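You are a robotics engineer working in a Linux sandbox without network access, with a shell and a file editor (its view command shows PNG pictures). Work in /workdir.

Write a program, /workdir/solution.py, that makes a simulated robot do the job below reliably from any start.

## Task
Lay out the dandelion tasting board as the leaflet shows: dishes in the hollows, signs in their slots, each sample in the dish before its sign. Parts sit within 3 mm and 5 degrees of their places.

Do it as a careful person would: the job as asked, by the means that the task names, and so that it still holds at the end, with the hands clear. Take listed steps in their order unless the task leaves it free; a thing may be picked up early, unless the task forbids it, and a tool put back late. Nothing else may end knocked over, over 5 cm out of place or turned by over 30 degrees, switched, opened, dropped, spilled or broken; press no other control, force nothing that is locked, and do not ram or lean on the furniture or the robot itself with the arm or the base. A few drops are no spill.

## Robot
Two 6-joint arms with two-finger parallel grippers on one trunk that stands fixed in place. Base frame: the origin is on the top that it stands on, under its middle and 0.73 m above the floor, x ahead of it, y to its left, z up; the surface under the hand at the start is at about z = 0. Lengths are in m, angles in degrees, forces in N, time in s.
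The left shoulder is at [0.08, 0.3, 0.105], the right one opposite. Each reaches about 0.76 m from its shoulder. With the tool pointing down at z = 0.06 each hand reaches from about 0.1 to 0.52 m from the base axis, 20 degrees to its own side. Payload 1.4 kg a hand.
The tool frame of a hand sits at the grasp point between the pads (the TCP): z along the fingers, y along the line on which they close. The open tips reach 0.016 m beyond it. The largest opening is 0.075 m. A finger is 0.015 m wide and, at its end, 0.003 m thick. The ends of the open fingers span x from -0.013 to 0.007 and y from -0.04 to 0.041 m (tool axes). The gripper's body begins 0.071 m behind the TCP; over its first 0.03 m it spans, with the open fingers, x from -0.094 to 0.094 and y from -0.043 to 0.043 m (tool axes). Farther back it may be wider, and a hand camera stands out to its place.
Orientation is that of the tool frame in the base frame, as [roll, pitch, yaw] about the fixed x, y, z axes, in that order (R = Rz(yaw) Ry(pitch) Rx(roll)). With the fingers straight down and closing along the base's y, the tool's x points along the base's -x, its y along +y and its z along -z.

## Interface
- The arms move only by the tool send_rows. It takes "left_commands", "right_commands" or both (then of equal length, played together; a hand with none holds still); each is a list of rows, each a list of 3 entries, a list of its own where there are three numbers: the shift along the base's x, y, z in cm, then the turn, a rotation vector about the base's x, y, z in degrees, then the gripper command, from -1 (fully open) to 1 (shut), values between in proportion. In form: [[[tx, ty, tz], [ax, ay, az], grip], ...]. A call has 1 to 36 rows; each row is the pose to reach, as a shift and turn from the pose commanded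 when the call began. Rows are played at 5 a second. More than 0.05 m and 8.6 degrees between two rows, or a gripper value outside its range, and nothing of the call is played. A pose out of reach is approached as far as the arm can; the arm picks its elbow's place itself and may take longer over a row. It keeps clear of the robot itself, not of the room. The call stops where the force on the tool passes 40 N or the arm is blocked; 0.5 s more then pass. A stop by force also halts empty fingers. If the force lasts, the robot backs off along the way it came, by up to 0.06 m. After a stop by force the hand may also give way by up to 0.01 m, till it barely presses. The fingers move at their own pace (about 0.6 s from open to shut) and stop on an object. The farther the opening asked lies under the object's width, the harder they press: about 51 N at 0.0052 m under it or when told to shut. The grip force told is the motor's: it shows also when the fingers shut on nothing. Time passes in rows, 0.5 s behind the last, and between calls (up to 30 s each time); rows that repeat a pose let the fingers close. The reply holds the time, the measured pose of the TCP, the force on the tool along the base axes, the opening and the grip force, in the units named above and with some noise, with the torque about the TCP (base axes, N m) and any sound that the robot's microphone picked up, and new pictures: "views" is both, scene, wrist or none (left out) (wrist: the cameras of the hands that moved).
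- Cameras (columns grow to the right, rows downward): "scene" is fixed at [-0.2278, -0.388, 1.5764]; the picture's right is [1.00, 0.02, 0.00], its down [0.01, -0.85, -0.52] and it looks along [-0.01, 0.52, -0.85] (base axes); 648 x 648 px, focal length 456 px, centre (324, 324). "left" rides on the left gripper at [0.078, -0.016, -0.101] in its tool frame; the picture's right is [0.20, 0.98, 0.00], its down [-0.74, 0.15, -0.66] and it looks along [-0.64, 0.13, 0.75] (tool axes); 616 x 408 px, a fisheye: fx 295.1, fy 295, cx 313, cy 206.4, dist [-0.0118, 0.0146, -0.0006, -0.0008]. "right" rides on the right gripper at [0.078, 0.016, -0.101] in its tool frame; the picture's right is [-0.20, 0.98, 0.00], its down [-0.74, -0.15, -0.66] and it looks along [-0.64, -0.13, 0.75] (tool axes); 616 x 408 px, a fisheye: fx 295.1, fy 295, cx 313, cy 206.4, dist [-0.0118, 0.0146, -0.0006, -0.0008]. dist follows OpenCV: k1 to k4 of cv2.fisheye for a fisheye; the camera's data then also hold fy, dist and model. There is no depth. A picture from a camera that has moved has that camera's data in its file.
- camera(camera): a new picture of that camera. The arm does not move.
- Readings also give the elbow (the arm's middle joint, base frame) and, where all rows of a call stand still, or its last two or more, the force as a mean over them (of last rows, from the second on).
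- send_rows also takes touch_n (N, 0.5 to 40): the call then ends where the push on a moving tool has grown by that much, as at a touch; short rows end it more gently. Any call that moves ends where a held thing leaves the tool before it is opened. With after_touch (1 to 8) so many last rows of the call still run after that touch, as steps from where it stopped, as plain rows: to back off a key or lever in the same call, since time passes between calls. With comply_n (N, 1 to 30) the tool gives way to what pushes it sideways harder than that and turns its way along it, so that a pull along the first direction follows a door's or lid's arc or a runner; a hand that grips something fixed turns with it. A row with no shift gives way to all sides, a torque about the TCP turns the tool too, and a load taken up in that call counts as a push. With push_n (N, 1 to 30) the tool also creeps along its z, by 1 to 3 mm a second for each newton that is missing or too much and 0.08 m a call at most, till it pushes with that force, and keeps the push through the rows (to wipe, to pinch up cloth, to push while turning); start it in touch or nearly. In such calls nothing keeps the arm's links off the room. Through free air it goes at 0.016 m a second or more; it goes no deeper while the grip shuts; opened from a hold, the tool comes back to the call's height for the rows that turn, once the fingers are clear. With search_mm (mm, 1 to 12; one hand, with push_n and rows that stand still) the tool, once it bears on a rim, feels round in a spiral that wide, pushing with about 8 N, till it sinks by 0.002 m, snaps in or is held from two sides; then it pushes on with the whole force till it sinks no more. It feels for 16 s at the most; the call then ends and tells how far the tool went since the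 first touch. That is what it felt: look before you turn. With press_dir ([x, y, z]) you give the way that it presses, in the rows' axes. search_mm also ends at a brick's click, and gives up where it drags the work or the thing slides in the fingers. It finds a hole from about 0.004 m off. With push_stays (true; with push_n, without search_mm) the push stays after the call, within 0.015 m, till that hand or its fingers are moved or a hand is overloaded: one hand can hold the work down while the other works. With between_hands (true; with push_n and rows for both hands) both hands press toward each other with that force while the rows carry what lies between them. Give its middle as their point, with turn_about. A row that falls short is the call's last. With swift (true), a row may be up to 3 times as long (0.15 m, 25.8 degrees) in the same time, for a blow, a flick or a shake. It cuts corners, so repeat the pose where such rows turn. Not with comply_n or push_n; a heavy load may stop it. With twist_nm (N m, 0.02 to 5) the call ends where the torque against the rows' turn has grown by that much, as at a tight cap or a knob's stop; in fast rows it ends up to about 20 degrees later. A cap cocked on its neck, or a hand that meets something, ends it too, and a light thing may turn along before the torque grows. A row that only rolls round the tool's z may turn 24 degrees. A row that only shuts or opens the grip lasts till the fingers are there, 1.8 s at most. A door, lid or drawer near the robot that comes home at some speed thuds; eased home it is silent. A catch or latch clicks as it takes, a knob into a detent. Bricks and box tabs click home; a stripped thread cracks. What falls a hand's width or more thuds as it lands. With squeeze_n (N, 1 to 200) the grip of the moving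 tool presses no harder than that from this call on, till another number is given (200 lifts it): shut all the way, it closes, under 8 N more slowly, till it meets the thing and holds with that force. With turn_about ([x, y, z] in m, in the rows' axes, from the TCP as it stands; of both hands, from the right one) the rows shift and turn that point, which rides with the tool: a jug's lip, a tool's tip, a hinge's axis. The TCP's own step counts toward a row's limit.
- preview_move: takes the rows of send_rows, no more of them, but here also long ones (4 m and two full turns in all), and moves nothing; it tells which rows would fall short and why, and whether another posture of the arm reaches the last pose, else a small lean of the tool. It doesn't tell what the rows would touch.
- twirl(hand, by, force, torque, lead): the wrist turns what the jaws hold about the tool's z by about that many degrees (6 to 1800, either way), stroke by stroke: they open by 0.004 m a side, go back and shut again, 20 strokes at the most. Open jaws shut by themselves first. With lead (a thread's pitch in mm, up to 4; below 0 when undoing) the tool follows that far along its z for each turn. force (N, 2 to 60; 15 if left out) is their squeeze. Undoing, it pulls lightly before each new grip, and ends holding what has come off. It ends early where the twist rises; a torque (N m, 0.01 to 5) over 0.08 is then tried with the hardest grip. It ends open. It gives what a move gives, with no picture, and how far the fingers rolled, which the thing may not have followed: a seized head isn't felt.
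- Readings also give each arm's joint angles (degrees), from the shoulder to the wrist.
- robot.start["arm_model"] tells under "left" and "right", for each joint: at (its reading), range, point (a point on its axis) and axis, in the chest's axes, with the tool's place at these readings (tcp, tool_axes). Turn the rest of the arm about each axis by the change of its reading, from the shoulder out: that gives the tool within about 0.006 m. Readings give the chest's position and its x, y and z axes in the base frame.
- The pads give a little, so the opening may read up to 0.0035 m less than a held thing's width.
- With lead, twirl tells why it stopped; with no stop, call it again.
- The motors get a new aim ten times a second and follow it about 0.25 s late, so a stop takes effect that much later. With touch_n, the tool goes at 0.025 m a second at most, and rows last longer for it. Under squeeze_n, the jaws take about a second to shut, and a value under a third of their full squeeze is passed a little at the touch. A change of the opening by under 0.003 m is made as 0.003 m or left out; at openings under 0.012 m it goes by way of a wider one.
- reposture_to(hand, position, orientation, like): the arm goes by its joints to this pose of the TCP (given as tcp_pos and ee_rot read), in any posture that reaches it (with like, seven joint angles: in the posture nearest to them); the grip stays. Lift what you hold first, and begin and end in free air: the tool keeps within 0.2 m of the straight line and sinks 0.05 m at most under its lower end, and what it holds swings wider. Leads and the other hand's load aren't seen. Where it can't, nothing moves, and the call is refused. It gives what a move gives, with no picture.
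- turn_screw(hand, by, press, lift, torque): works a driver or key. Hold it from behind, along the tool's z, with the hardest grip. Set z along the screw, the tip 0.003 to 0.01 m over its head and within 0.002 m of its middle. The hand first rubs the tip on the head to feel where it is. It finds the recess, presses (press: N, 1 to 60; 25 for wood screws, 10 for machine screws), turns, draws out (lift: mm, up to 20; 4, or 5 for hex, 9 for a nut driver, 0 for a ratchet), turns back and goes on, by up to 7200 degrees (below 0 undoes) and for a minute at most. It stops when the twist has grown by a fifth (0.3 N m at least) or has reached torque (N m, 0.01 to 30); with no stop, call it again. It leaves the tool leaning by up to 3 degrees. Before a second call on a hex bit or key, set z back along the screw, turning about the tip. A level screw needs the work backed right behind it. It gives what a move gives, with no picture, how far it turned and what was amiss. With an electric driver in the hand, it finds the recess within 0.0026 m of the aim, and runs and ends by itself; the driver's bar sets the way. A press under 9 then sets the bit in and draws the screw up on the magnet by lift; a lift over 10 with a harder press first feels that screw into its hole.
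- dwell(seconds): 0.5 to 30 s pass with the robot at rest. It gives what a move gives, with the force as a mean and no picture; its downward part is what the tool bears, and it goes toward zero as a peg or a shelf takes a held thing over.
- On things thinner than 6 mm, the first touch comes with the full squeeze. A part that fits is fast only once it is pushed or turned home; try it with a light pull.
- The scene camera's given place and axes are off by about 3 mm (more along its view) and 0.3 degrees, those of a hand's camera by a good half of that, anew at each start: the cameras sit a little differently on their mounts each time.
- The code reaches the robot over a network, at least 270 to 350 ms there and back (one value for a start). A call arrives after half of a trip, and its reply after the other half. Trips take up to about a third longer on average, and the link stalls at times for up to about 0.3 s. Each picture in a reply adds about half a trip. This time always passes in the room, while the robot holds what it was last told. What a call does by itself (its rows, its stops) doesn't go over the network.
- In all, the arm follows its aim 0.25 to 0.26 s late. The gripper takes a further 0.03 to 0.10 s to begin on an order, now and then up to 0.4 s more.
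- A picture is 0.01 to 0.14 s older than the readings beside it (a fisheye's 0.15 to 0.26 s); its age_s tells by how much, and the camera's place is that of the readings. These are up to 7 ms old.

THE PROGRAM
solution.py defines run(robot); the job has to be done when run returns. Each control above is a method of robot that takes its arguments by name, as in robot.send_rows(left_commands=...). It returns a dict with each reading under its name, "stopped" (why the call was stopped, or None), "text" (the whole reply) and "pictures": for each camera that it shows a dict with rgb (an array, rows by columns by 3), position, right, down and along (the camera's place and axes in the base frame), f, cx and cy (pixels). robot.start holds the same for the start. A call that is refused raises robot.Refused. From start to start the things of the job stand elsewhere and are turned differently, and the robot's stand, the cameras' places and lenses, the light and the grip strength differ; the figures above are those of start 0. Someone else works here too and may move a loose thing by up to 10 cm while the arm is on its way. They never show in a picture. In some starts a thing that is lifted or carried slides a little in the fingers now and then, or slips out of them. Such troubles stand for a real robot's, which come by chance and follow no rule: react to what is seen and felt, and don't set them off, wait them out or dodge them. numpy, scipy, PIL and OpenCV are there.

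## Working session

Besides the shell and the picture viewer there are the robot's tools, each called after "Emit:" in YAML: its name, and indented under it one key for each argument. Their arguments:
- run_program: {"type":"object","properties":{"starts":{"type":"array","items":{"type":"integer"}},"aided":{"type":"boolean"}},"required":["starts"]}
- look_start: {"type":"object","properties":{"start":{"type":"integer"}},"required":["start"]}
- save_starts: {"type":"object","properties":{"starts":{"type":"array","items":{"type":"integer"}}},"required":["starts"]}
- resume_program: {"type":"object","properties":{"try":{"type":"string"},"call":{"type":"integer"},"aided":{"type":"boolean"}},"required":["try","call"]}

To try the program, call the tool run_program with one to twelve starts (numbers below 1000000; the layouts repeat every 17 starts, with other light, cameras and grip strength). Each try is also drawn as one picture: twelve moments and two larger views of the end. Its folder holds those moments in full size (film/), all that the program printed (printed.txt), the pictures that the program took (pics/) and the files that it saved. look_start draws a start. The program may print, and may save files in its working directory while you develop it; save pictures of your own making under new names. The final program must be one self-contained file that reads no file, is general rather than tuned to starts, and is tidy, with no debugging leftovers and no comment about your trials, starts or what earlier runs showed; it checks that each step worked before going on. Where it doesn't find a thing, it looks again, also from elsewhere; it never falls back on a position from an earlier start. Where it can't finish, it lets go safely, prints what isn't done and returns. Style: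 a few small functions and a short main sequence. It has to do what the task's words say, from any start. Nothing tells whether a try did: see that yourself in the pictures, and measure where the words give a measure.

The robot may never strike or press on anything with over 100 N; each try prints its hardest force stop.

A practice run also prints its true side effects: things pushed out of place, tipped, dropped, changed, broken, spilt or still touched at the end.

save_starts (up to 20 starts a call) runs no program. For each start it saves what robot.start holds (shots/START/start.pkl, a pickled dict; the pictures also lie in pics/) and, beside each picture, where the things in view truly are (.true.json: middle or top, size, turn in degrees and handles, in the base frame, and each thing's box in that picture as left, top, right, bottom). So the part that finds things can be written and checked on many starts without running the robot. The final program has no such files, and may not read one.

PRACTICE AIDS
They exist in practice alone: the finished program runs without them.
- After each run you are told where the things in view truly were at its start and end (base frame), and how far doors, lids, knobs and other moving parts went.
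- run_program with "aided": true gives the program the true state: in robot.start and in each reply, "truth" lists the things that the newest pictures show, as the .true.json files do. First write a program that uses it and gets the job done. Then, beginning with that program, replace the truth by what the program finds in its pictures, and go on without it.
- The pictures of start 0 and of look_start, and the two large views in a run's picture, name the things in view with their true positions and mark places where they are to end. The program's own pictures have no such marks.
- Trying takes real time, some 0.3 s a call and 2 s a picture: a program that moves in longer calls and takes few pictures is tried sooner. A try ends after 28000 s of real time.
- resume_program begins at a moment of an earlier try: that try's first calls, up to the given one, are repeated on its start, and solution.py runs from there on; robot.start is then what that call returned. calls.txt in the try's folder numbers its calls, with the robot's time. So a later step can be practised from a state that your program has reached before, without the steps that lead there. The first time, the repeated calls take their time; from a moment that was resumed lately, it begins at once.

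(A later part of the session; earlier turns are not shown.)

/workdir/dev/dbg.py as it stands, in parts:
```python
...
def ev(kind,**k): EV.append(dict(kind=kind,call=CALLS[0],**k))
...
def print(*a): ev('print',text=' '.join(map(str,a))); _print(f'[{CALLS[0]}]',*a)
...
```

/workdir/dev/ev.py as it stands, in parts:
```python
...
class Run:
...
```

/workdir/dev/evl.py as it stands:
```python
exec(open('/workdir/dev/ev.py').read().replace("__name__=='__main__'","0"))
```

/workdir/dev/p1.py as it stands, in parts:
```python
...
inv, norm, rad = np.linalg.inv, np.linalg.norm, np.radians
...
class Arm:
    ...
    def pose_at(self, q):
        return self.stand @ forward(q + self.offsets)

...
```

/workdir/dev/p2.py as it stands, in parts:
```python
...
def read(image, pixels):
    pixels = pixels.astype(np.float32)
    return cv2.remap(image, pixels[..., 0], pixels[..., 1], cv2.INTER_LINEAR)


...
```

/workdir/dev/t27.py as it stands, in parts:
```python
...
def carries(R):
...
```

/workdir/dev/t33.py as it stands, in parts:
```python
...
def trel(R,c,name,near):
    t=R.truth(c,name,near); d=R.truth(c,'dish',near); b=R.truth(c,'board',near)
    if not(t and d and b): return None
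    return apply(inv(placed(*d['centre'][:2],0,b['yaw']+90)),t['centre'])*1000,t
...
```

Emit:
run_program:
  starts: [106,107,109,112,113,110,118,104,108,111,114,102]
  aided: true

```text
start 106: the program ran to its end; ended at 1594 s after 471 calls; force stops 0; side effects: none; picture: runs/019_start106/film.png
truly, at the start (base frame, m): tasting board middle [0.393, 0.372, 0.013], turned -94.0 degrees; tasting dish middle [0.204, 0.564, 0.011], turned -103.0 degrees; lettuce sign middle [0.38, 0.026, 0.038], turned -98.0 degrees; lettuce heart middle [0.216, 0.078, 0.014], turned -4.0 degrees; tasting dish middle [0.279, 0.685, 0.011], turned -123.0 degrees; leaf sign middle [0.444, 0.078, 0.038], turned -98.0 degrees; dandelion leaf sprig middle [0.236, 0.464, 0.01], turned -77.0 degrees; tasting dish middle [0.454, 0.599, 0.011], turned -99.0 degrees; flower sign middle [0.436, 0.019, 0.038], turned -98.0 degrees; dandelion bloom middle [0.231, 0.164, 0.009], turned -114.0 degrees; tasting dish middle [0.429, 0.719, 0.011], turned -92.0 degrees; root sign middle [0.388, 0.086, 0.038], turned -98.0 degrees; root stick middle [0.225, 0.308, 0.01], turned 113.0 degrees; mill hopper middle [0.452, -0.205, 0.023], turned -90.0 degrees; grounds drawer middle [0.298, -0.196, 0.024], turned -86.0 degrees; tasting leaflet middle [0.613, 0.335, 0.133], turned -86.0 degrees
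truly, at the end (base frame, m): tasting board middle [0.393, 0.372, 0.013], turned -94.0 degrees; tasting dish middle [0.367, 0.254, 0.031], turned -94.0 degrees; lettuce sign middle [0.461, 0.488, 0.042], turned -94.0 degrees; lettuce heart middle [0.384, 0.493, 0.038], turned -4.0 degrees; tasting dish middle [0.372, 0.333, 0.031], turned -94.0 degrees; leaf sign middle [0.458, 0.408, 0.042], turned -94.0 degrees; dandelion leaf sprig middle [0.376, 0.413, 0.034], turned -4.0 degrees; tasting dish middle [0.377, 0.414, 0.031], turned -94.0 degrees; flower sign middle [0.453, 0.328, 0.042], turned -94.0 degrees; dandelion bloom middle [0.371, 0.332, 0.033], turned 36.0 degrees; tasting dish middle [0.382, 0.493, 0.031], turned -94.0 degrees; root sign middle [0.447, 0.248, 0.042], turned -95.0 degrees; root stick middle [0.366, 0.254, 0.034], turned -3.0 degrees; mill hopper middle [0.452, -0.205, 0.023], turned -90.0 degrees; grounds drawer middle [0.298, -0.196, 0.024], turned -86.0 degrees; burr spindle middle [0.447, -0.505, 0.073], turned -90.0 degrees
[62] Trying again: the dish for the sprig is no longer where it was
[424] Trying again: the fingers do not get down beside the sprig
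[470] The board is laid out.
dis(0.3,0.5,z20,0d,t0) dis(-0.2,-0.4,z20,0d,t0) dis(-0.9,0.8,z20,0d,t0) dis(-1.4,-0.1,z20,0d,t0) rooS(0.9,0.1,z10,-1d,t0) bloS(1.3,0.3,z10,0d,t0) sprS(0.7,0.4,z10,0d,t0) letS(-1.9,0.5,z10,0d,t3) roo(-0.7,0.4,z24,1d,t0) blo(-1.2,-1.4,z24,40d,t0) spr(-1.8,-0.3,z24,0d,t0) let(0.6,0.1,z24,0d,t0)
calls 470 pics 266 cpu 95

start 107: the program ran to its end; ended at 1912 s after 547 calls; force stops 0; side effects: none; picture: runs/019_start107/film.png
truly, at the start (base frame, m): tasting board middle [0.357, 0.357, 0.013], turned -92.0 degrees; tasting dish middle [0.191, 0.602, 0.011], turned -96.0 degrees; lettuce sign middle [0.431, 0.065, 0.038], turned -112.0 degrees; lettuce heart middle [0.344, 0.046, 0.014], turned -1.0 degrees; tasting dish middle [0.202, 0.698, 0.011], turned -80.0 degrees; leaf sign middle [0.506, 0.099, 0.038], turned -112.0 degrees; dandelion leaf sprig middle [0.159, 0.417, 0.01], turned -117.0 degrees; tasting dish middle [0.393, 0.587, 0.011], turned -82.0 degrees; flower sign middle [0.483, 0.044, 0.038], turned -112.0 degrees; dandelion bloom middle [0.337, 0.11, 0.009], turned -88.0 degrees; tasting dish middle [0.405, 0.686, 0.011], turned -123.0 degrees; root sign middle [0.454, 0.121, 0.038], turned -112.0 degrees; root stick middle [0.226, 0.339, 0.01], turned 89.0 degrees; mill hopper middle [0.402, -0.205, 0.023], turned -90.0 degrees; tasting leaflet middle [0.577, 0.383, 0.133], turned -90.0 degrees; grounds drawer middle [0.248, -0.196, 0.024], turned -86.0 degrees
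truly, at the end (base frame, m): tasting board middle [0.357, 0.357, 0.013], turned -92.0 degrees; tasting dish middle [0.335, 0.238, 0.031], turned -92.0 degrees; lettuce sign middle [0.423, 0.475, 0.042], turned -93.0 degrees; lettuce heart middle [0.344, 0.477, 0.038], turned -3.0 degrees; tasting dish middle [0.34, 0.398, 0.031], turned -92.0 degrees; leaf sign middle [0.421, 0.395, 0.042], turned -92.0 degrees; dandelion leaf sprig middle [0.338, 0.398, 0.034], turned -2.0 degrees; tasting dish middle [0.337, 0.318, 0.031], turned -92.0 degrees; flower sign middle [0.418, 0.316, 0.042], turned -91.0 degrees; dandelion bloom middle [0.336, 0.318, 0.033], turned 47.0 degrees; tasting dish middle [0.343, 0.478, 0.031], turned -92.0 degrees; root sign middle [0.415, 0.236, 0.042], turned -92.0 degrees; root stick middle [0.217, 0.326, 0.01], turned 108.0 degrees; mill hopper middle [0.402, -0.205, 0.023], turned -90.0 degrees; grounds drawer middle [0.248, -0.196, 0.024], turned -86.0 degrees; burr spindle middle [0.397, -0.505, 0.073], turned -90.0 degrees
[87] Trying again: stopped in row 5 (left hand): the held thing left the tool; the commanded pose is now the measured one
[288] Trying again: something is in the way of the root
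[311] Trying again: something is in the way of the root
[334] Trying again: something is in the way of the root
[357] Trying again: something is in the way of the root
[380] Trying again: something is in the way of the root
[403] Trying again: something is in the way of the root
[426] Trying again: something is in the way of the root
[470] Trying again: the fingers do not get down beside the sprig
[490] Trying again: something is in the way of the root
[515] Trying again: something is in the way of the root
[546] Not in its place: root
dis(0.2,0.3,z20,0d,t0) dis(-0.6,0.3,z20,0d,t0) dis(-0.4,0.4,z20,0d,t0) dis(-0.2,0.4,z20,0d,t0) rooS(0.6,1.1,z10,0d,t0) bloS(0.8,1.2,z10,1d,t0) sprS(1.0,0.2,z10,0d,t0) letS(0.2,0.2,z10,-1d,t0) blo(-1.6,0.3,z24,49d,t0) roo-- spr(-2.4,0.3,z24,0d,t0) let(0.8,-0.5,z24,-1d,t0)
calls 546 pics 295 cpu 99

start 109: the program ran to its end; ended at 1320 s after 387 calls; force stops 0; side effects: none; picture: runs/019_start109/film.png
truly, at the start (base frame, m): tasting board middle [0.389, 0.331, 0.013], turned -89.0 degrees; tasting dish middle [0.218, 0.532, 0.011], turned -108.0 degrees; lettuce sign middle [0.432, 0.028, 0.038], turned -65.0 degrees; lettuce heart middle [0.206, 0.056, 0.014], turned -6.0 degrees; tasting dish middle [0.242, 0.661, 0.011], turned -84.0 degrees; leaf sign middle [0.458, 0.106, 0.038], turned -65.0 degrees; dandelion leaf sprig middle [0.212, 0.361, 0.01], turned -55.0 degrees; tasting dish middle [0.431, 0.546, 0.011], turned -93.0 degrees; flower sign middle [0.483, 0.051, 0.038], turned -65.0 degrees; dandelion bloom middle [0.293, 0.046, 0.009], turned -64.0 degrees; tasting dish middle [0.397, 0.671, 0.011], turned -88.0 degrees; root sign middle [0.407, 0.082, 0.038], turned -65.0 degrees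; root stick middle [0.247, 0.18, 0.01], turned 101.0 degrees; mill hopper middle [0.452, -0.255, 0.023], turned -90.0 degrees; grounds drawer middle [0.298, -0.246, 0.024], turned -86.0 degrees; spindle cap middle [0.377, -0.135, 0.009], turned -90.0 degrees
truly, at the end (base frame, m): tasting board middle [0.389, 0.331, 0.013], turned -89.0 degrees; tasting dish middle [0.372, 0.211, 0.031], turned -89.0 degrees; lettuce sign middle [0.45, 0.452, 0.042], turned -90.0 degrees; lettuce heart middle [0.369, 0.45, 0.038], turned 0.0 degrees; tasting dish middle [0.371, 0.291, 0.031], turned -90.0 degrees; leaf sign middle [0.45, 0.372, 0.042], turned -90.0 degrees; dandelion leaf sprig middle [0.212, 0.361, 0.01], turned -55.0 degrees; tasting dish middle [0.369, 0.45, 0.031], turned -90.0 degrees; flower sign middle [0.451, 0.292, 0.042], turned -90.0 degrees; dandelion bloom middle [0.372, 0.291, 0.033], turned -111.0 degrees; tasting dish middle [0.397, 0.671, 0.011], turned -88.0 degrees; root sign middle [0.452, 0.212, 0.042], turned -89.0 degrees; root stick middle [0.371, 0.211, 0.034], turned 1.0 degrees; mill hopper middle [0.452, -0.255, 0.023], turned -90.0 degrees; grounds drawer middle [0.298, -0.246, 0.024], turned -86.0 degrees; spindle cap middle [0.377, -0.135, 0.009], turned -90.0 degrees
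[63] Trying again: the arm does not reach that far
[69] Trying again: the arm does not reach that far
[75] Trying again: the arm does not reach that far
[81] Trying again: the arm does not reach that far
[87] Trying again: the arm does not reach that far
[93] Trying again: the arm does not reach that far
[99] Trying again: the arm does not reach that far
[200] Trying again: there is no dish for the sprig
[203] Trying again: there is no dish for the sprig
[206] Trying again: there is no dish for the sprig
[209] Trying again: there is no dish for the sprig
[212] Trying again: there is no dish for the sprig
[215] Trying again: there is no dish for the sprig
[218] Trying again: there is no dish for the sprig
[362] Trying again: the arm does not reach that far
[368] Trying again: the arm does not reach that far
[376] Trying again: there is no dish for the sprig
[379] Trying again: there is no dish for the sprig
[386] Not in its place: dish for the sprig, sprig
dis(-1.1,0.3,z20,0d,t0) dis(-0.7,0.3,z20,-1d,t0) dis(0.1,-0.7,z20,-1d,t0) dis-- rooS(-0.7,-0.1,z10,0d,t0) bloS(-0.3,-0.1,z10,-1d,t0) sprS(0.1,-0.1,z10,-1d,t0) letS(1.5,-0.1,z10,-1d,t0) roo(-2.1,0.3,z24,0d,t0) blo(0.3,0.3,z24,-112d,t0) spr-- let(0.1,-0.7,z24,-1d,t0)
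calls 386 pics 202 cpu 85

start 112: the program ran to its end; ended at 1274 s after 366 calls; force stops 0; side effects: none; picture: runs/019_start112/film.png
truly, at the start (base frame, m): tasting board middle [0.393, 0.368, 0.013], turned -94.0 degrees; tasting dish middle [0.294, 0.607, 0.011], turned -90.0 degrees; lettuce sign middle [0.399, 0.025, 0.038], turned -92.0 degrees; lettuce heart middle [0.184, 0.131, 0.014], turned -36.0 degrees; tasting dish middle [0.305, 0.687, 0.011], turned -105.0 degrees; leaf sign middle [0.457, 0.083, 0.038], turned -92.0 degrees; dandelion leaf sprig middle [0.231, 0.448, 0.01], turned -55.0 degrees; tasting dish middle [0.423, 0.593, 0.011], turned -87.0 degrees; flower sign middle [0.455, 0.023, 0.038], turned -92.0 degrees; dandelion bloom middle [0.311, 0.084, 0.009], turned -102.0 degrees; tasting dish middle [0.469, 0.712, 0.011], turned -70.0 degrees; root sign middle [0.401, 0.085, 0.038], turned -92.0 degrees; root stick middle [0.226, 0.324, 0.01], turned 90.0 degrees; mill hopper middle [0.452, -0.205, 0.023], turned -90.0 degrees; grounds drawer middle [0.298, -0.196, 0.024], turned -86.0 degrees; burr spindle middle [0.447, -0.505, 0.073], turned -90.0 degrees
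truly, at the end (base frame, m): tasting board middle [0.393, 0.368, 0.013], turned -94.0 degrees; tasting dish middle [0.366, 0.25, 0.031], turned -94.0 degrees; lettuce sign middle [0.462, 0.483, 0.042], turned -94.0 degrees; lettuce heart middle [0.384, 0.489, 0.038], turned -5.0 degrees; tasting dish middle [0.377, 0.41, 0.031], turned -94.0 degrees; leaf sign middle [0.458, 0.404, 0.042], turned -95.0 degrees; dandelion leaf sprig middle [0.377, 0.409, 0.034], turned -3.0 degrees; tasting dish middle [0.372, 0.329, 0.031], turned -94.0 degrees; flower sign middle [0.453, 0.323, 0.042], turned -94.0 degrees; dandelion bloom middle [0.371, 0.33, 0.033], turned 46.0 degrees; tasting dish middle [0.384, 0.49, 0.031], turned -94.0 degrees; root sign middle [0.447, 0.244, 0.042], turned -94.0 degrees; root stick middle [0.365, 0.25, 0.034], turned -4.0 degrees; mill hopper middle [0.452, -0.205, 0.023], turned -90.0 degrees; grounds drawer middle [0.298, -0.196, 0.024], turned -86.0 degrees; burr spindle middle [0.447, -0.505, 0.073], turned -90.0 degrees
[85] Trying again: the fingers do not get down beside the dish for the lettuce
[365] Not in its place: bloom
dis(-0.7,0.4,z20,0d,t0) dis(-0.2,-0.4,z20,0d,t0) dis(-0.9,0.8,z20,0d,t0) dis(0.5,1.1,z20,0d,t0) rooS(0.9,0.1,z10,0d,t0) bloS(1.4,-0.7,z10,0d,t0) sprS(0.7,0.4,z10,-1d,t0) letS(-0.8,-0.5,z10,0d,t3) roo(-1.7,0.3,z24,0d,t0) blo(-1.3,0.6,z24,50d,t0) spr(-0.8,-0.2,z24,1d,t0) let(0.6,0.1,z24,-1d,t0)
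calls 365 pics 212 cpu 90

start 113: the simulator could not run this start; take another

start 110: the program ran to its end; ended at 1236 s after 352 calls; force stops 0; side effects: none; picture: runs/019_start110/film.png
truly, at the start (base frame, m): tasting board middle [0.344, 0.172, 0.013], turned -92.0 degrees; tasting dish middle [0.248, 0.399, 0.011], turned -86.0 degrees; lettuce sign middle [0.438, -0.113, 0.038], turned -95.0 degrees; lettuce heart middle [0.146, -0.123, 0.014], turned -42.0 degrees; tasting dish middle [0.195, 0.507, 0.011], turned -105.0 degrees; leaf sign middle [0.499, -0.058, 0.038], turned -95.0 degrees; dandelion leaf sprig middle [0.143, 0.216, 0.01], turned -88.0 degrees; tasting dish middle [0.37, 0.399, 0.011], turned -93.0 degrees; flower sign middle [0.494, -0.118, 0.038], turned -95.0 degrees; dandelion bloom middle [0.291, -0.069, 0.009], turned -93.0 degrees; tasting dish middle [0.349, 0.51, 0.011], turned -82.0 degrees; root sign middle [0.443, -0.054, 0.038], turned -95.0 degrees; root stick middle [0.2, 0.059, 0.01], turned 86.0 degrees; spindle cap middle [0.327, -0.285, 0.009], turned -90.0 degrees; mill hopper middle [0.402, -0.405, 0.023], turned -90.0 degrees; tasting leaflet middle [0.564, 0.215, 0.133], turned -86.0 degrees
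truly, at the end (base frame, m): tasting board middle [0.344, 0.172, 0.013], turned -92.0 degrees; tasting dish middle [0.32, 0.052, 0.031], turned -92.0 degrees; lettuce sign middle [0.411, 0.289, 0.042], turned -93.0 degrees; lettuce heart middle [0.331, 0.292, 0.038], turned -3.0 degrees; tasting dish middle [0.33, 0.292, 0.031], turned -93.0 degrees; leaf sign middle [0.407, 0.209, 0.042], turned -93.0 degrees; dandelion leaf sprig middle [0.327, 0.212, 0.034], turned -2.0 degrees; tasting dish middle [0.327, 0.212, 0.031], turned -92.0 degrees; flower sign middle [0.404, 0.129, 0.042], turned -92.0 degrees; dandelion bloom middle [0.322, 0.132, 0.033], turned -119.0 degrees; tasting dish middle [0.324, 0.132, 0.031], turned -92.0 degrees; root sign middle [0.399, 0.049, 0.042], turned -92.0 degrees; root stick middle [0.319, 0.052, 0.034], turned -2.0 degrees; spindle cap middle [0.327, -0.285, 0.009], turned -90.0 degrees; mill hopper middle [0.402, -0.405, 0.023], turned -90.0 degrees; spacer collar middle [0.237, -0.285, 0.008], turned -90.0 degrees
[351] The board is laid out.
dis(-1.8,-0.8,z20,0d,t0) dis(-0.6,-0.7,z20,0d,t0) dis(-0.4,-0.6,z20,0d,t0) dis(-0.2,-0.6,z20,-1d,t0) rooS(-2.3,-1.0,z10,0d,t3) bloS(-0.1,-0.9,z10,0d,t0) sprS(0.1,-0.8,z10,-1d,t0) letS(1.3,-0.7,z10,-1d,t0) roo(-2.8,-0.8,z24,0d,t0) blo(-2.6,-0.7,z24,-117d,t0) spr(-0.4,-0.6,z24,0d,t0) let(0.8,-0.5,z24,-1d,t0)
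calls 351 pics 203 cpu 81

start 118: the program ran to its end; ended at 1174 s after 343 calls; force stops 0; side effects: none; picture: runs/019_start118/film.png
truly, at the start (base frame, m): tasting board middle [0.403, 0.32, 0.013], turned -93.0 degrees; tasting dish middle [0.283, 0.552, 0.011], turned -83.0 degrees; lettuce sign middle [0.389, 0.045, 0.038], turned -90.0 degrees; tasting dish middle [0.276, 0.664, 0.011], turned -94.0 degrees; leaf sign middle [0.445, 0.105, 0.038], turned -90.0 degrees; dandelion leaf sprig middle [0.24, 0.412, 0.01], turned -79.0 degrees; tasting dish middle [0.485, 0.545, 0.011], turned -85.0 degrees; flower sign middle [0.445, 0.045, 0.038], turned -90.0 degrees; dandelion bloom middle [0.315, 0.09, 0.009], turned -106.0 degrees; tasting dish middle [0.468, 0.663, 0.011], turned -95.0 degrees; root sign middle [0.389, 0.105, 0.038], turned -90.0 degrees; root stick middle [0.238, 0.285, 0.01], turned 72.0 degrees; mill hopper middle [0.452, -0.255, 0.023], turned -90.0 degrees; grounds drawer middle [0.298, -0.246, 0.024], turned -86.0 degrees; spindle cap middle [0.377, -0.135, 0.009], turned -90.0 degrees; tasting leaflet middle [0.626, 0.272, 0.133], turned -89.0 degrees
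truly, at the end (base frame, m): tasting board middle [0.403, 0.32, 0.013], turned -93.0 degrees; tasting dish middle [0.379, 0.201, 0.031], turned -92.0 degrees; lettuce sign middle [0.47, 0.437, 0.042], turned -93.0 degrees; lettuce heart middle [0.389, 0.44, 0.038], turned -3.0 degrees; tasting dish middle [0.386, 0.361, 0.031], turned -93.0 degrees; leaf sign middle [0.465, 0.357, 0.042], turned -93.0 degrees; dandelion leaf sprig middle [0.386, 0.36, 0.034], turned -2.0 degrees; tasting dish middle [0.382, 0.281, 0.031], turned -93.0 degrees; flower sign middle [0.463, 0.277, 0.042], turned -93.0 degrees; dandelion bloom middle [0.381, 0.28, 0.033], turned 18.0 degrees; tasting dish middle [0.391, 0.441, 0.031], turned -93.0 degrees; root sign middle [0.458, 0.197, 0.042], turned -93.0 degrees; root stick middle [0.378, 0.201, 0.034], turned -2.0 degrees; mill hopper middle [0.452, -0.255, 0.023], turned -90.0 degrees; grounds drawer middle [0.298, -0.246, 0.024], turned -86.0 degrees; spindle cap middle [0.377, -0.135, 0.009], turned -90.0 degrees
[62] Trying again: the dish for the sprig is no longer where it was
[342] The board is laid out.
dis(0.3,-0.1,z20,1d,t0) dis(-0.9,-0.0,z20,0d,t0) dis(-1.1,0.1,z20,0d,t0) dis(-0.3,0.2,z20,0d,t0) rooS(-0.2,0.0,z10,0d,t3) bloS(0.6,0.2,z10,0d,t0) sprS(-1.6,0.2,z10,0d,t3) letS(-0.8,0.3,z10,0d,t0) roo(-0.7,-0.1,z24,1d,t0) blo(-1.9,-1.1,z24,21d,t0) spr(-1.1,-0.9,z24,1d,t0) let(-2.3,-0.9,z24,0d,t0)
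calls 342 pics 199 cpu 101

start 104: the program did not end by itself; ended at 87 s after 18 calls; force stops 0; side effects: none; picture: runs/019_start104/film.png
truly, at the start (base frame, m): tasting board middle [0.418, 0.208, 0.013], turned -91.0 degrees; tasting dish middle [0.191, 0.443, 0.011], turned -115.0 degrees; lettuce sign middle [0.439, -0.09, 0.038], turned -100.0 degrees; lettuce heart middle [0.168, 0.025, 0.014], turned 33.0 degrees; tasting dish middle [0.29, 0.556, 0.011], turned -80.0 degrees; leaf sign middle [0.505, -0.04, 0.038], turned -100.0 degrees; dandelion leaf sprig middle [0.266, 0.282, 0.01], turned -107.0 degrees; tasting dish middle [0.404, 0.436, 0.011], turned -97.0 degrees; flower sign middle [0.494, -0.099, 0.038], turned -100.0 degrees; dandelion bloom middle [0.274, 0.066, 0.009], turned -85.0 degrees; tasting dish middle [0.439, 0.551, 0.011], turned -124.0 degrees; root sign middle [0.45, -0.031, 0.038], turned -100.0 degrees; mill hopper middle [0.452, -0.355, 0.023], turned -90.0 degrees; spindle cap middle [0.377, -0.235, 0.009], turned -90.0 degrees; grounds drawer middle [0.298, -0.346, 0.024], turned -86.0 degrees; spacer collar middle [0.287, -0.235, 0.008], turned -90.0 degrees
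truly, at the end (base frame, m): tasting board middle [0.418, 0.208, 0.013], turned -91.0 degrees; tasting dish middle [0.191, 0.443, 0.011], turned -115.0 degrees; lettuce sign middle [0.439, -0.09, 0.038], turned -100.0 degrees; lettuce heart middle [0.168, 0.025, 0.014], turned 33.0 degrees; tasting dish middle [0.29, 0.556, 0.011], turned -80.0 degrees; leaf sign middle [0.505, -0.04, 0.038], turned -100.0 degrees; dandelion leaf sprig middle [0.266, 0.282, 0.01], turned -107.0 degrees; tasting dish middle [0.404, 0.436, 0.011], turned -97.0 degrees; flower sign middle [0.494, -0.099, 0.038], turned -100.0 degrees; dandelion bloom middle [0.274, 0.066, 0.009], turned -85.0 degrees; tasting dish middle [0.439, 0.551, 0.011], turned -124.0 degrees; root sign middle [0.45, -0.031, 0.038], turned -100.0 degrees; root stick middle [0.209, 0.155, 0.01], turned 69.0 degrees; mill hopper middle [0.452, -0.355, 0.023], turned -90.0 degrees; spindle cap middle [0.377, -0.235, 0.009], turned -90.0 degrees; grounds drawer middle [0.298, -0.346, 0.024], turned -86.0 degrees

start 108: the program ran to its end; ended at 1924 s after 520 calls; force stops 0; side effects: none; picture: runs/019_start108/film.png
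truly, at the start (base frame, m): tasting board middle [0.401, 0.326, 0.013], turned -95.0 degrees; tasting dish middle [0.225, 0.56, 0.011], turned -93.0 degrees; lettuce sign middle [0.404, 0.021, 0.038], turned -79.0 degrees; lettuce heart middle [0.157, 0.06, 0.014], turned -6.0 degrees; tasting dish middle [0.25, 0.653, 0.011], turned -73.0 degrees; leaf sign middle [0.447, 0.091, 0.038], turned -79.0 degrees; dandelion leaf sprig middle [0.23, 0.387, 0.01], turned -55.0 degrees; tasting dish middle [0.449, 0.551, 0.011], turned -88.0 degrees; flower sign middle [0.459, 0.032, 0.038], turned -79.0 degrees; dandelion bloom middle [0.254, 0.13, 0.009], turned -113.0 degrees; tasting dish middle [0.423, 0.647, 0.011], turned -102.0 degrees; root sign middle [0.392, 0.08, 0.038], turned -79.0 degrees; root stick middle [0.22, 0.244, 0.01], turned 101.0 degrees; mill hopper middle [0.452, -0.255, 0.023], turned -90.0 degrees; grounds drawer middle [0.298, -0.246, 0.024], turned -86.0 degrees; spindle cap middle [0.377, -0.135, 0.009], turned -90.0 degrees
truly, at the end (base frame, m): tasting board middle [0.401, 0.326, 0.013], turned -95.0 degrees; tasting dish middle [0.373, 0.208, 0.031], turned -95.0 degrees; lettuce sign middle [0.473, 0.441, 0.042], turned -95.0 degrees; lettuce heart middle [0.394, 0.447, 0.038], turned -6.0 degrees; tasting dish middle [0.38, 0.288, 0.031], turned -95.0 degrees; leaf sign middle [0.467, 0.361, 0.042], turned -95.0 degrees; dandelion leaf sprig middle [0.387, 0.367, 0.034], turned -5.0 degrees; tasting dish middle [0.394, 0.448, 0.031], turned -95.0 degrees; flower sign middle [0.46, 0.281, 0.042], turned -95.0 degrees; dandelion bloom middle [0.379, 0.287, 0.033], turned 22.0 degrees; tasting dish middle [0.387, 0.367, 0.031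], turned -95.0 degrees; root sign middle [0.453, 0.202, 0.042], turned -95.0 degrees; root stick middle [0.197, 0.227, 0.01], turned 91.0 degrees; mill hopper middle [0.452, -0.255, 0.023], turned -90.0 degrees; grounds drawer middle [0.298, -0.246, 0.024], turned -86.0 degrees; spindle cap middle [0.377, -0.135, 0.009], turned -90.0 degrees
[241] Trying again: something is in the way of the root
[263] Trying again: something is in the way of the root
[287] Trying again: something is in the way of the root
[309] Trying again: something is in the way of the root
[331] Trying again: something is in the way of the root
[353] Trying again: something is in the way of the root
[375] Trying again: something is in the way of the root
[432] Trying again: something is in the way of the root
[453] Trying again: something is in the way of the root
[476] Trying again: the dish for the bloom is no longer where it was
[519] Not in its place: root
dis(0.4,0.0,z20,0d,t0) dis(0.4,0.3,z20,0d,t0) dis(0.5,-0.4,z20,0d,t0) dis(0.4,0.9,z20,0d,t0) rooS(1.0,1.0,z10,0d,t0) bloS(1.1,0.3,z10,0d,t0) sprS(1.1,0.6,z10,0d,t0) letS(0.1,0.8,z10,0d,t0) roo-- blo(-0.5,-0.8,z24,27d,t0) spr(0.5,-0.4,z24,0d,t0) let(0.5,-0.1,z24,-1d,t0)
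calls 519 pics 286 cpu 98

start 111: the program ran to its end; ended at 1206 s after 344 calls; force stops 0; side effects: none; picture: runs/019_start111/film.png
truly, at the start (base frame, m): tasting board middle [0.414, 0.307, 0.013], turned -94.0 degrees; tasting dish middle [0.259, 0.535, 0.011], turned -90.0 degrees; lettuce sign middle [0.463, -0.018, 0.038], turned -57.0 degrees; tasting dish middle [0.248, 0.643, 0.011], turned -124.0 degrees; leaf sign middle [0.478, 0.063, 0.038], turned -57.0 degrees; dandelion leaf sprig middle [0.243, 0.418, 0.01], turned -105.0 degrees; tasting dish middle [0.463, 0.531, 0.011], turned -84.0 degrees; flower sign middle [0.51, 0.013, 0.038], turned -57.0 degrees; dandelion bloom middle [0.357, 0.031, 0.009], turned -111.0 degrees; tasting dish middle [0.432, 0.63, 0.011], turned -94.0 degrees; root sign middle [0.43, 0.033, 0.038], turned -57.0 degrees; root stick middle [0.246, 0.293, 0.01], turned 51.0 degrees; mill hopper middle [0.452, -0.255, 0.023], turned -90.0 degrees; grounds drawer middle [0.298, -0.246, 0.024], turned -86.0 degrees; spindle cap middle [0.377, -0.135, 0.009], turned -90.0 degrees; spacer collar middle [0.287, -0.135, 0.008], turned -90.0 degrees
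truly, at the end (base frame, m): tasting board middle [0.414, 0.307, 0.013], turned -94.0 degrees; tasting dish middle [0.386, 0.188, 0.031], turned -95.0 degrees; lettuce sign middle [0.485, 0.422, 0.042], turned -95.0 degrees; lettuce heart middle [0.404, 0.427, 0.038], turned -5.0 degrees; tasting dish middle [0.392, 0.268, 0.031], turned 86.0 degrees; leaf sign middle [0.479, 0.342, 0.042], turned -94.0 degrees; dandelion leaf sprig middle [0.396, 0.348, 0.034], turned -2.0 degrees; tasting dish middle [0.398, 0.348, 0.031], turned -94.0 degrees; flower sign middle [0.473, 0.262, 0.042], turned -94.0 degrees; dandelion bloom middle [0.391, 0.267, 0.033], turned 19.0 degrees; tasting dish middle [0.405, 0.428, 0.031], turned -95.0 degrees; root sign middle [0.466, 0.182, 0.042], turned -95.0 degrees; root stick middle [0.386, 0.189, 0.034], turned -4.0 degrees; mill hopper middle [0.452, -0.255, 0.023], turned -90.0 degrees; grounds drawer middle [0.298, -0.246, 0.024], turned -86.0 degrees; spindle cap middle [0.377, -0.135, 0.009], turned -90.0 degrees
[24] Trying again: the dish for the root is no longer where it was
[343] The board is laid out.
dis(-1.6,-0.7,z20,-1d,t0) dis(-1.2,-0.4,z20,0d,t0) dis(-0.8,-0.2,z20,0d,t0) dis(0.6,0.1,z20,-1d,t0) rooS(-1.0,-1.1,z10,-1d,t0) bloS(0.4,-0.8,z10,0d,t0) sprS(0.8,-0.6,z10,0d,t0) letS(1.2,-0.3,z10,-1d,t0) roo(-1.7,0.3,z24,0d,t0) blo(-2.2,-1.5,z24,23d,t0) spr(-2.8,-0.4,z24,2d,t0) let(-0.3,-1.0,z24,-1d,t0)
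calls 343 pics 203 cpu 84

start 114: the program ran to its end; ended at 1072 s after 305 calls; force stops 0; side effects: none; picture: runs/019_start114/film.png
truly, at the start (base frame, m): tasting board middle [0.385, 0.225, 0.013], turned -91.0 degrees; tasting dish middle [0.188, 0.427, 0.011], turned -53.0 degrees; lettuce sign middle [0.493, -0.112, 0.038], turned -70.0 degrees; tasting dish middle [0.302, 0.527, 0.011], turned -83.0 degrees; leaf sign middle [0.525, -0.036, 0.038], turned -70.0 degrees; dandelion leaf sprig middle [0.254, 0.285, 0.01], turned -94.0 degrees; tasting dish middle [0.415, 0.443, 0.011], turned -90.0 degrees; flower sign middle [0.545, -0.092, 0.038], turned -70.0 degrees; dandelion bloom middle [0.284, -0.001, 0.009], turned -57.0 degrees; tasting dish middle [0.449, 0.521, 0.011], turned -97.0 degrees; root sign middle [0.472, -0.055, 0.038], turned -70.0 degrees; root stick middle [0.214, 0.155, 0.01], turned 103.0 degrees; mill hopper middle [0.452, -0.355, 0.023], turned -90.0 degrees; spindle cap middle [0.377, -0.235, 0.009], turned -90.0 degrees; grounds drawer middle [0.298, -0.346, 0.024], turned -86.0 degrees; spacer collar middle [0.287, -0.235, 0.008], turned -90.0 degrees
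truly, at the end (base frame, m): tasting board middle [0.385, 0.225, 0.013], turned -91.0 degrees; tasting dish middle [0.365, 0.105, 0.031], turned -92.0 degrees; lettuce sign middle [0.493, -0.112, 0.038], turned -70.0 degrees; lettuce heart middle [0.371, 0.345, 0.038], turned -1.0 degrees; tasting dish middle [0.367, 0.185, 0.031], turned -92.0 degrees; leaf sign middle [0.525, -0.037, 0.038], turned -70.0 degrees; dandelion leaf sprig middle [0.369, 0.265, 0.034], turned -2.0 degrees; tasting dish middle [0.369, 0.265, 0.031], turned -92.0 degrees; flower sign middle [0.546, -0.093, 0.038], turned -70.0 degrees; dandelion bloom middle [0.365, 0.186, 0.033], turned -84.0 degrees; tasting dish middle [0.371, 0.346, 0.031], turned -92.0 degrees; root sign middle [0.444, 0.103, 0.042], turned -91.0 degrees; root stick middle [0.364, 0.105, 0.034], turned -2.0 degrees; mill hopper middle [0.452, -0.355, 0.023], turned -90.0 degrees; spindle cap middle [0.377, -0.235, 0.009], turned -90.0 degrees; grounds drawer middle [0.298, -0.346, 0.024], turned -86.0 degrees
[67] Trying again: stopped in row 5 (left hand): the held thing left the tool; the commanded pose is now the measured one
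[114] Trying again: the arm does not reach that far
[117] Trying again: no grasp takes the lettuce sign to its place
[119] Trying again: no grasp takes the lettuce sign to its place
[121] Trying again: no grasp takes the lettuce sign to its place
[123] Trying again: no grasp takes the lettuce sign to its place
[125] Trying again: no grasp takes the lettuce sign to its place
[127] Trying again: no grasp takes the lettuce sign to its place
[129] Trying again: no grasp takes the lettuce sign to its place
[154] Trying again: no grasp takes the bloom sign to its place
[156] Trying again: no grasp takes the bloom sign to its place
[158] Trying again: no grasp takes the bloom sign to its place
[160] Trying again: no grasp takes the bloom sign to its place
[162] Trying again: no grasp takes the bloom sign to its place
[164] Trying again: no grasp takes the bloom sign to its place
[166] Trying again: no grasp takes the bloom sign to its place
[169] Trying again: no grasp takes the sprig sign to its place
[171] Trying again: no grasp takes the sprig sign to its place
[173] Trying again: no grasp takes the sprig sign to its place
[175] Trying again: no grasp takes the sprig sign to its place
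[177] Trying again: no grasp takes the sprig sign to its place
[179] Trying again: no grasp takes the sprig sign to its place
[181] Trying again: no grasp takes the sprig sign to its place
[285] Trying again: no grasp takes the bloom sign to its place
[287] Trying again: no grasp takes the bloom sign to its place
[290] Trying again: no grasp takes the sprig sign to its place
[292] Trying again: no grasp takes the sprig sign to its place
[295] Trying again: no grasp takes the lettuce sign to its place
[297] Trying again: no grasp takes the lettuce sign to its place
[304] Not in its place: bloom sign, sprig sign, lettuce sign
dis(0.1,-0.3,z20,-1d,t0) dis(0.7,-0.3,z20,-1d,t0) dis(1.3,-0.3,z20,-1d,t0) dis(1.9,0.7,z20,-1d,t0) letS-- bloS-- sprS-- rooS(-0.5,-1.0,z10,0d,t0) roo(-0.9,-0.3,z24,-1d,t0) blo(-1.3,0.7,z24,-83d,t0) spr(1.3,-0.3,z24,-1d,t0) let(1.9,-0.3,z24,0d,t0)
calls 304 pics 175 cpu 81

start 102: the program ran to its end; ended at 1033 s after 292 calls; force stops 0; side effects: none; picture: runs/019_start102/film.png
truly, at the start (base frame, m): tasting board middle [0.414, 0.311, 0.013], turned -81.0 degrees; tasting dish middle [0.248, 0.547, 0.011], turned -97.0 degrees; lettuce sign middle [0.438, -0.004, 0.038], turned -87.0 degrees; lettuce heart middle [0.203, 0.115, 0.014], turned 19.0 degrees; tasting dish middle [0.222, 0.635, 0.011], turned -105.0 degrees; leaf sign middle [0.491, 0.059, 0.038], turned -87.0 degrees; dandelion leaf sprig middle [0.228, 0.43, 0.01], turned -89.0 degrees; tasting dish middle [0.464, 0.556, 0.011], turned -83.0 degrees; flower sign middle [0.494, -0.001, 0.038], turned -87.0 degrees; dandelion bloom middle [0.311, 0.076, 0.009], turned -68.0 degrees; tasting dish middle [0.458, 0.67, 0.011], turned -79.0 degrees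; root sign middle [0.435, 0.056, 0.038], turned -87.0 degrees; root stick middle [0.219, 0.25, 0.01], turned 72.0 degrees; mill hopper middle [0.452, -0.255, 0.023], turned -90.0 degrees; grounds drawer middle [0.298, -0.246, 0.024], turned -86.0 degrees; spindle cap middle [0.377, -0.135, 0.009], turned -90.0 degrees
truly, at the end (base frame, m): tasting board middle [0.414, 0.311, 0.013], turned -81.0 degrees; tasting dish middle [0.414, 0.19, 0.031], turned -81.0 degrees; lettuce sign middle [0.458, 0.439, 0.042], turned -81.0 degrees; lettuce heart middle [0.378, 0.427, 0.038], turned 9.0 degrees; tasting dish middle [0.402, 0.269, 0.031], turned -81.0 degrees; leaf sign middle [0.47, 0.36, 0.042], turned -82.0 degrees; dandelion leaf sprig middle [0.39, 0.348, 0.034], turned 9.0 degrees; tasting dish middle [0.391, 0.348, 0.031], turned -81.0 degrees; flower sign middle [0.481, 0.281, 0.042], turned -81.0 degrees; dandelion bloom middle [0.403, 0.27, 0.033], turned -102.0 degrees; tasting dish middle [0.379, 0.428, 0.031], turned -81.0 degrees; root sign middle [0.492, 0.202, 0.042], turned -81.0 degrees; root stick middle [0.413, 0.19, 0.034], turned 9.0 degrees; mill hopper middle [0.452, -0.255, 0.023], turned -90.0 degrees; grounds drawer middle [0.298, -0.246, 0.024], turned -86.0 degrees; spindle cap middle [0.377, -0.135, 0.009], turned -90.0 degrees
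[291] The board is laid out.
dis(-0.9,0.5,z20,0d,t0) dis(-0.4,0.4,z20,0d,t0) dis(1.1,0.1,z20,0d,t0) dis(1.7,1.0,z20,0d,t0) rooS(-1.6,0.1,z10,0d,t3) bloS(-0.1,-0.1,z10,0d,t0) sprS(1.4,-0.4,z10,-1d,t0) letS(1.9,-0.5,z10,0d,t0) roo(-1.9,0.6,z24,0d,t0) blo(0.7,1.2,z24,-111d,t0) spr(0.1,0.3,z24,0d,t0) let(0.6,0.2,z24,0d,t0)
calls 291 pics 171 cpu 83
```

```bash
cd /workdir/dev; ls /workdir/runs/019_start104 /workdir/runs/019_start113 2>&1 | head -20; cat /workdir/runs/019_start104/printed.txt; tail -5 /workdir/runs/019_start104/calls.txt | cut -c1-200; echo; python3 lg.py 019_start107 262 300 | cut -c1-170
```

```text
/workdir/runs/019_start104:
calls.txt
film
film.png
pics
printed.txt
solution.py

/workdir/runs/019_start113:
pics
printed.txt
solution.py
14 66.5 s send_rows
15 71.4 s send_rows
16 76.6 s send_rows
17 82.0 s send_rows
18 86.8 s send_rows

262 take_hold/look op33.4 g7 <0.92 e[-2 -1 1] y-0 t0/0>
263 carry_to/rise op33.4 g6
264 carry_to/rise op33.4 g7
265 carry_to/go op33.4 g7
266 carry_to/go op33.4 g7 <0.93 e[ 2 2 -1] y-0 t0/1>
267 move/carry_to op33.4 g7 miss[ 0.5 -0.6 -0.5] z82 <0.94 e[ 1 1 -1] y-0 t1/1>
268 carry_to/hover op33.4 g7 miss[-0.2 0.5 0.2] z75 <0.94 e[ 1 2 -2] y1 t2/0>
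269 carry_to/hover op33.4 g8 miss[0.3 0.2 0.2] z57 <0.92 e[ 1 1 -1] y-0 t2/0>
270 let_go/grip op36.4
271 let_go/rise op36.4
272 let_go/rise op36.4
273 find/go op75.0 <0.95 e[1 1 0] y-0 t0/0> LAY root
274 find/go op75.0 <0.98 e[-1 2 0] y-1 t0/0>
275 allows/grip op40.9
276 plan/allows
277 plan/allows
278 take_hold/go op40.9 <0.91 e[-1 2 0] y-1 t0/0>
279 move/take_hold op40.9 miss[ 0.1 -0.1 0.3] z54 <0.90 e[0 2 0] y-1 t0/0>
280 move/take_hold op40.9 miss[-0.2 0.3 0.3] z22 <0.86 e[0 3 0] y-0 t0/0>
281 take_hold/grip op19.8 g4
282 take_hold/look op19.8 g4 <0.78 e[0 3 0] y-1 t0/0>
283 carry_to/rise op19.8 g5
284 carry_to/rise op19.8 g4
285 carry_to/go op19.6 g4 <0.90 e[ 1 1 -1] y-1 t2/1>
286 move/carry_to op19.6 g3 miss[ 0.5 0.5 -0.4] z78 <0.92 e[ 2 0 -1] y-1 t1/0>
287 carry_to/hover op19.6 g3 miss[-0.6 -0.6 0.1] z70 <0.93 e[1 0 0] y-0 t1/0>
288 carry_to/hover op19.6 g3 F6 miss[ 2.2 -1.1 7. ] z50 <0.60 e[ 5 -1 4] y-2 t13/1> PRINT Trying again: something is in the way of the root
289 carry_to/rise op19.6 g3
290 carry_to/rise op19.6 g3
291 carry_to/go op19.6 g3 <0.84 e[0 3 0] y-0 t1/0>
292 put_back/carry_to op19.6 g3 miss[-0.2 0.2 -1.8] z53 <0.82 e[0 3 0] y0 t1/0>
293 put_back/carry_to op19.6 g3 miss[ 0.3 -0.3 0.2] z25
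294 let_go/grip op25.6
295 let_go/rise op25.6
296 let_go/rise op25.6
297 find/go op75.0 <0.97 e[-1 2 0] y0 t0/0>
298 allows/grip op40.9
299 plan/allows
300 plan/allows
```

```bash
cd /workdir/dev; python3 lg.py 019_start109 56 70 | cut -c1-170; echo; python3 lg.py 019_start114 104 120 | cut -c1-170; free -m; dmesg 2>/dev/null | tail -5
```

```text
56 let_go/rise op57.5
57 let_go/rise op57.5
58 find/go op74.5 <1.00 e[-2 0 2] y0 t0/1> LAY dish for the sprig
59 find/go op74.5 <0.99 e[ 1 3 -1] y-1 t0/1>
60 allows/grip op74.5
61 plan/allows
62 plan/allows
63 take_hold/go op74.5 <0.98 e[3 0 1] y-1 t0/1> PRINT Trying again: the arm does not reach that far
64 let_go/rise op74.5
65 find/go op74.5 <1.00 e[2 1 0] y-1 t0/1>
66 allows/grip op74.5
67 plan/allows
68 plan/allows
69 take_hold/go op74.5 <0.96 e[2 0 1] y-1 t0/1> PRINT Trying again: the arm does not reach that far
70 let_go/rise op74.5


104 sinks/hover op51.5 g23 miss[-0.  0.4 -0.1] z55 <0.96 e[ 1 16 1] y1 t1/0>
105 <genexpr>/sinks op51.5 g23 miss[-0.2 -0.4 5.2] z43
106 let_go/grip op57.6
107 let_go/rise op57.6
108 let_go/rise op57.6
109 find/go op74.6 <1.00 e[ 0 15 1] y0 t0/0>
110 find/go op74.6 <0.92 e[ 5 15 0] y2 t0/1>
111 take_hold/go op53.8 <0.97 e[ 7 17 2] y2 t0/2>
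112 draw_holder/take_hold op53.8 miss[-0.5 0.9 -0.1] z98 <0.94 e[ 8 17 2] y0 t0/2>
113 draw_holder/take_hold op53.8 miss[-0.1 -1.6 3.7] z66 <0.84 e[ 6 16 2] y-3 t0/0>
114 draw_holder/take_hold op53.8 miss[-0.  0.1 0.3] z66 <0.88 e[ 7 16 3] y11 t0/0> PRINT Trying again: the arm does not reach that far
115 let_go/rise op53.8 F4
116 let_go/rise op53.8 LAY lettuce sign
117 find/go op74.6 <0.97 e[ 7 14 0] y2 t0/1> PRINT Trying again: no grasp takes the lettuce sign to its place
118 let_go/rise op74.6
119 find/go op74.6 <0.95 e[ 6 13 -1] y2 t0/1> PRINT Trying again: no grasp takes the lettuce sign to its place
120 let_go/rise op74.6

               total        used        free      shared  buff/cache   available
Mem:            3984         427        3461          13         331        3556
Swap:              0           0           0
```

```bash
cd /workdir/dev; cat > t45.py <<'EOF'
exec(open("/workdir/dev/t33.py").read().split("\nif __name__")[0])
want=sys.argv[1]
for n in sorted(sum((glob.glob(f'/workdir/runs/{r}*') for r in sys.argv[2:]),[])):
    if not os.path.exists(n+'/ev.pkl') or n.endswith('017_start9'): continue
    R=Run(os.path.basename(n)); who={e['call']:e['who'] for e in R.ev if e['kind']=='call'}; cnt=0
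    for k in carries(R):
        if k['name']!=want or cnt>=2: continue
        o=[]
        for c in [c for c in R.pics if k['c0']<c<k['c1'] and 'hover' in who[c]]+[c for c in R.pics if c>k['c1']][:1]:
            tool=R.a.pose_at(R.pics[c]['q']); a=trel(R,c,want,tool)
            if a and norm(a[0][:2])<15: o.append('(%.1f %.1f z%.0f t%d)'%(*a[0][:2],a[1]['foot_top_z'][0]*1000,a[1]['tilt']))
        if o: cnt+=1; print(n[-12:],k['c0'],*o)
EOF
python3 t45.py root 017 018 019
```

```text
/017_start10 266 (-2.9 -1.2 z46 t1) (-1.9 -1.1 z27 t1) (-0.9 -2.1 z27 t1) (-0.9 -1.1 z26 t1) (-0.9 -1.1 z24 t0)
/017_start10 285 (-2.9 -2.2 z47 t0) (-2.9 -1.2 z28 t0) (1.1 -1.9 z24 t1) (-2.9 -1.2 z26 t0) (-2.9 -1.2 z24 t0)
/017_start11 251 (-5.0 -1.2 z47 t0) (-2.9 -2.1 z47 t0) (-2.0 -1.1 z27 t1) (-2.0 -1.1 z24 t0)
/017_start11 269 (-1.0 -1.0 z45 t1) (-3.0 -1.1 z46 t0) (-1.0 -1.0 z46 t0) (-2.0 -1.1 z46 t0) (-1.0 -0.0 z26 t1) (1.0 -1.0 z24 t1) (-2.0 -1.1 z25 t1) (-2.0 -1.1 z24 t0)
/017_start16 462 (-2.9 -2.2 z48 t0) (-2.9 -1.2 z48 t0) (-2.0 -0.1 z47 t1) (-1.0 -0.1 z26 t1) (-2.0 -0.1 z24 t0)
/017_start16 481 (-4.9 -1.3 z48 t3) (-5.0 -0.3 z27 t3) (-2.0 -0.1 z28 t3) (-4.9 -1.3 z28 t2) (-1.9 -1.1 z27 t3) (-2.9 -1.2 z24 t0)
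s/017_start2 473 (-5.0 -1.1 z47 t0) (-2.0 -0.0 z49 t0) (-4.0 -2.1 z48 t1) (-3.0 -1.1 z47 t0) (-4.0 -1.1 z27 t1) (-1.0 -1.0 z26 t1) (-1.0 -1.0 z24 t0)
s/017_start4 418 (-4.0 -0.3 z48 t1) (-3.0 -0.2 z47 t1) (-2.0 -0.1 z28 t1) (-2.0 -0.1 z24 t0)
s/017_start4 436 (0.0 0.0 z45 t0) (-1.0 -0.1 z25 t0) (4.0 0.3 z24 t2) (1.0 0.1 z24 t1) (0.0 0.0 z24 t0)
s/017_start5 262 (-5.0 -1.2 z48 t0) (-2.0 -0.1 z47 t1) (-4.0 -1.1 z48 t0) (-3.0 -0.1 z47 t0) (-3.0 -1.1 z28 t0) (-0.9 -2.0 z25 t1) (-2.0 -0.1 z26 t1) (0.0 -0.0 z26 t1) (0.0 -0.0 z24 t0)
s/017_start5 285 (-3.0 -0.1 z47 t0) (-3.0 -0.1 z28 t0) (-0.9 -2.0 z25 t1) (-2.0 -1.1 z26 t1) (-2.0 -1.1 z24 t0)
s/017_start6 460 (-4.9 -1.4 z48 t1) (-1.8 -2.2 z48 t1) (-2.8 -2.3 z48 t1) (-1.9 -1.2 z27 t1) (-1.9 -1.2 z24 t0)
s/017_start6 481 (-3.3 -8.3 z24 t0)
s/017_start7 391 (-3.0 0.1 z48 t0) (-2.0 0.0 z27 t1) (0.0 0.0 z25 t2) (0.0 0.0 z24 t0)
s/017_start7 409 (-2.0 1.0 z46 t0) (-0.0 -1.0 z47 t0) (-1.0 0.0 z27 t0) (1.0 -0.0 z25 t1) (-2.0 -1.0 z26 t1) (-1.0 0.0 z26 t1) (-1.0 0.0 z24 t0)
/018_start13 261 (-2.0 0.0 z47 t1) (-2.0 0.0 z28 t1) (-2.0 -1.0 z24 t0)
/018_start14 243 (-1.0 -1.0 z48 t1) (-2.0 -1.0 z29 t0) (-0.0 -1.0 z26 t1) (-0.0 -1.0 z24 t0)
/018_start16 299 (-0.1 1.0 z48 t1) (-1.9 -1.1 z46 t1) (-1.9 -2.1 z30 t0) (-2.0 -0.1 z28 t1) (-1.9 -1.1 z27 t0) (-1.9 -1.1 z24 t0)
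/018_start17 268 (-2.0 0.3 z48 t1) (-2.0 0.3 z48 t1) (-2.0 0.3 z27 t1) (-2.0 0.3 z24 t0)
/018_start18 276 (-10.1 -1.3 z48 t1) (-7.1 -1.5 z24 t12)
/018_start18 302 (-5.1 -1.6 z49 t2) (-4.1 -1.7 z50 t1) (-4.1 -0.7 z49 t1) (-5.1 -1.6 z48 t1) (-4.1 -0.7 z27 t1) (-5.1 -0.6 z24 t0)
s/018_start2 289 (-2.0 -0.0 z49 t1) (-2.0 1.0 z27 t1) (-2.0 -1.0 z28 t1) (-2.0 -1.0 z24 t0)
/018_start29 268 (-2.0 -0.0 z50 t1) (-1.0 -1.0 z47 t1) (-2.0 1.0 z28 t1) (-1.0 1.0 z28 t1) (-2.0 -0.0 z27 t0) (-2.0 -0.0 z24 t0)
/018_start32 247 (-1.0 0.0 z49 t1) (-2.0 0.0 z29 t1) (0.0 -1.0 z27 t1) (0.0 0.0 z27 t1) (0.0 0.0 z24 t0)
/018_start37 226 (-2.0 -0.1 z48 t1) (-3.1 0.8 z28 t1) (-1.9 -1.1 z27 t0) (-2.1 0.9 z27 t0) (-2.1 0.9 z24 t0)
s/018_start6 224 (-4.0 -0.3 z49 t1) (-3.0 -0.3 z29 t0) (-3.0 -0.3 z24 t0)
s/018_start6 242 (-3.0 -0.3 z48 t1) (-1.9 -1.2 z28 t1) (-2.0 -0.2 z28 t1) (-2.0 -0.2 z24 t0)
s/018_start8 330 (-2.0 -0.1 z48 t1) (-2.0 -0.1 z28 t1) (-2.0 -0.1 z24 t0)
s/018_start9 287 (-1.0 -0.1 z49 t1) (-1.0 -0.1 z48 t0) (-3.1 0.8 z48 t1) (-0.9 -1.1 z49 t1) (-3.0 -0.2 z27 t0) (-1.9 -1.1 z27 t0) (-2.0 -0.1 z24 t0)
019_start102 245 (-1.8 1.3 z47 t0) (-1.0 0.2 z46 t0) (-1.0 0.2 z28 t0) (-1.0 0.2 z24 t0)
019_start106 263 (-1.0 -0.1 z47 t0) (-1.0 -0.1 z26 t1) (-1.0 -0.1 z24 t0)
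019_start107 281 (-10.0 -0.3 z47 t1) (-8.0 -1.3 z24 t13)
019_start107 304 (-9.0 -0.3 z48 t1) (-8.0 -1.3 z24 t13)
019_start108 233 (-9.0 -0.8 z47 t1) (-7.0 -0.6 z24 t12)
019_start108 256 (-9.0 -0.8 z45 t2) (-7.0 -0.6 z24 t12)
019_start109 266 (-1.0 0.0 z47 t1) (-1.0 0.0 z27 t1) (-1.0 0.0 z24 t0)
019_start110 286 (-0.0 1.0 z46 t1) (-1.0 1.0 z26 t0) (-1.0 -0.0 z26 t0) (-1.0 -0.0 z24 t0)
019_start111 277 (1.0 0.1 z46 t1) (0.0 0.0 z25 t1) (2.0 0.1 z24 t1) (-0.1 1.0 z24 t1) (-0.1 1.0 z24 t0)
019_start112 260 (-2.0 -0.1 z47 t1) (0.0 0.0 z47 t1) (0.0 0.0 z26 t1) (-1.0 -0.1 z24 t0)
019_start114 248 (-1.0 -0.0 z46 t0) (-1.0 -0.0 z27 t1) (-1.0 -0.0 z24 t0)
019_start118 277 (-1.0 -0.1 z47 t0) (-1.0 -0.1 z26 t1) (-1.0 -0.1 z24 t0)
```

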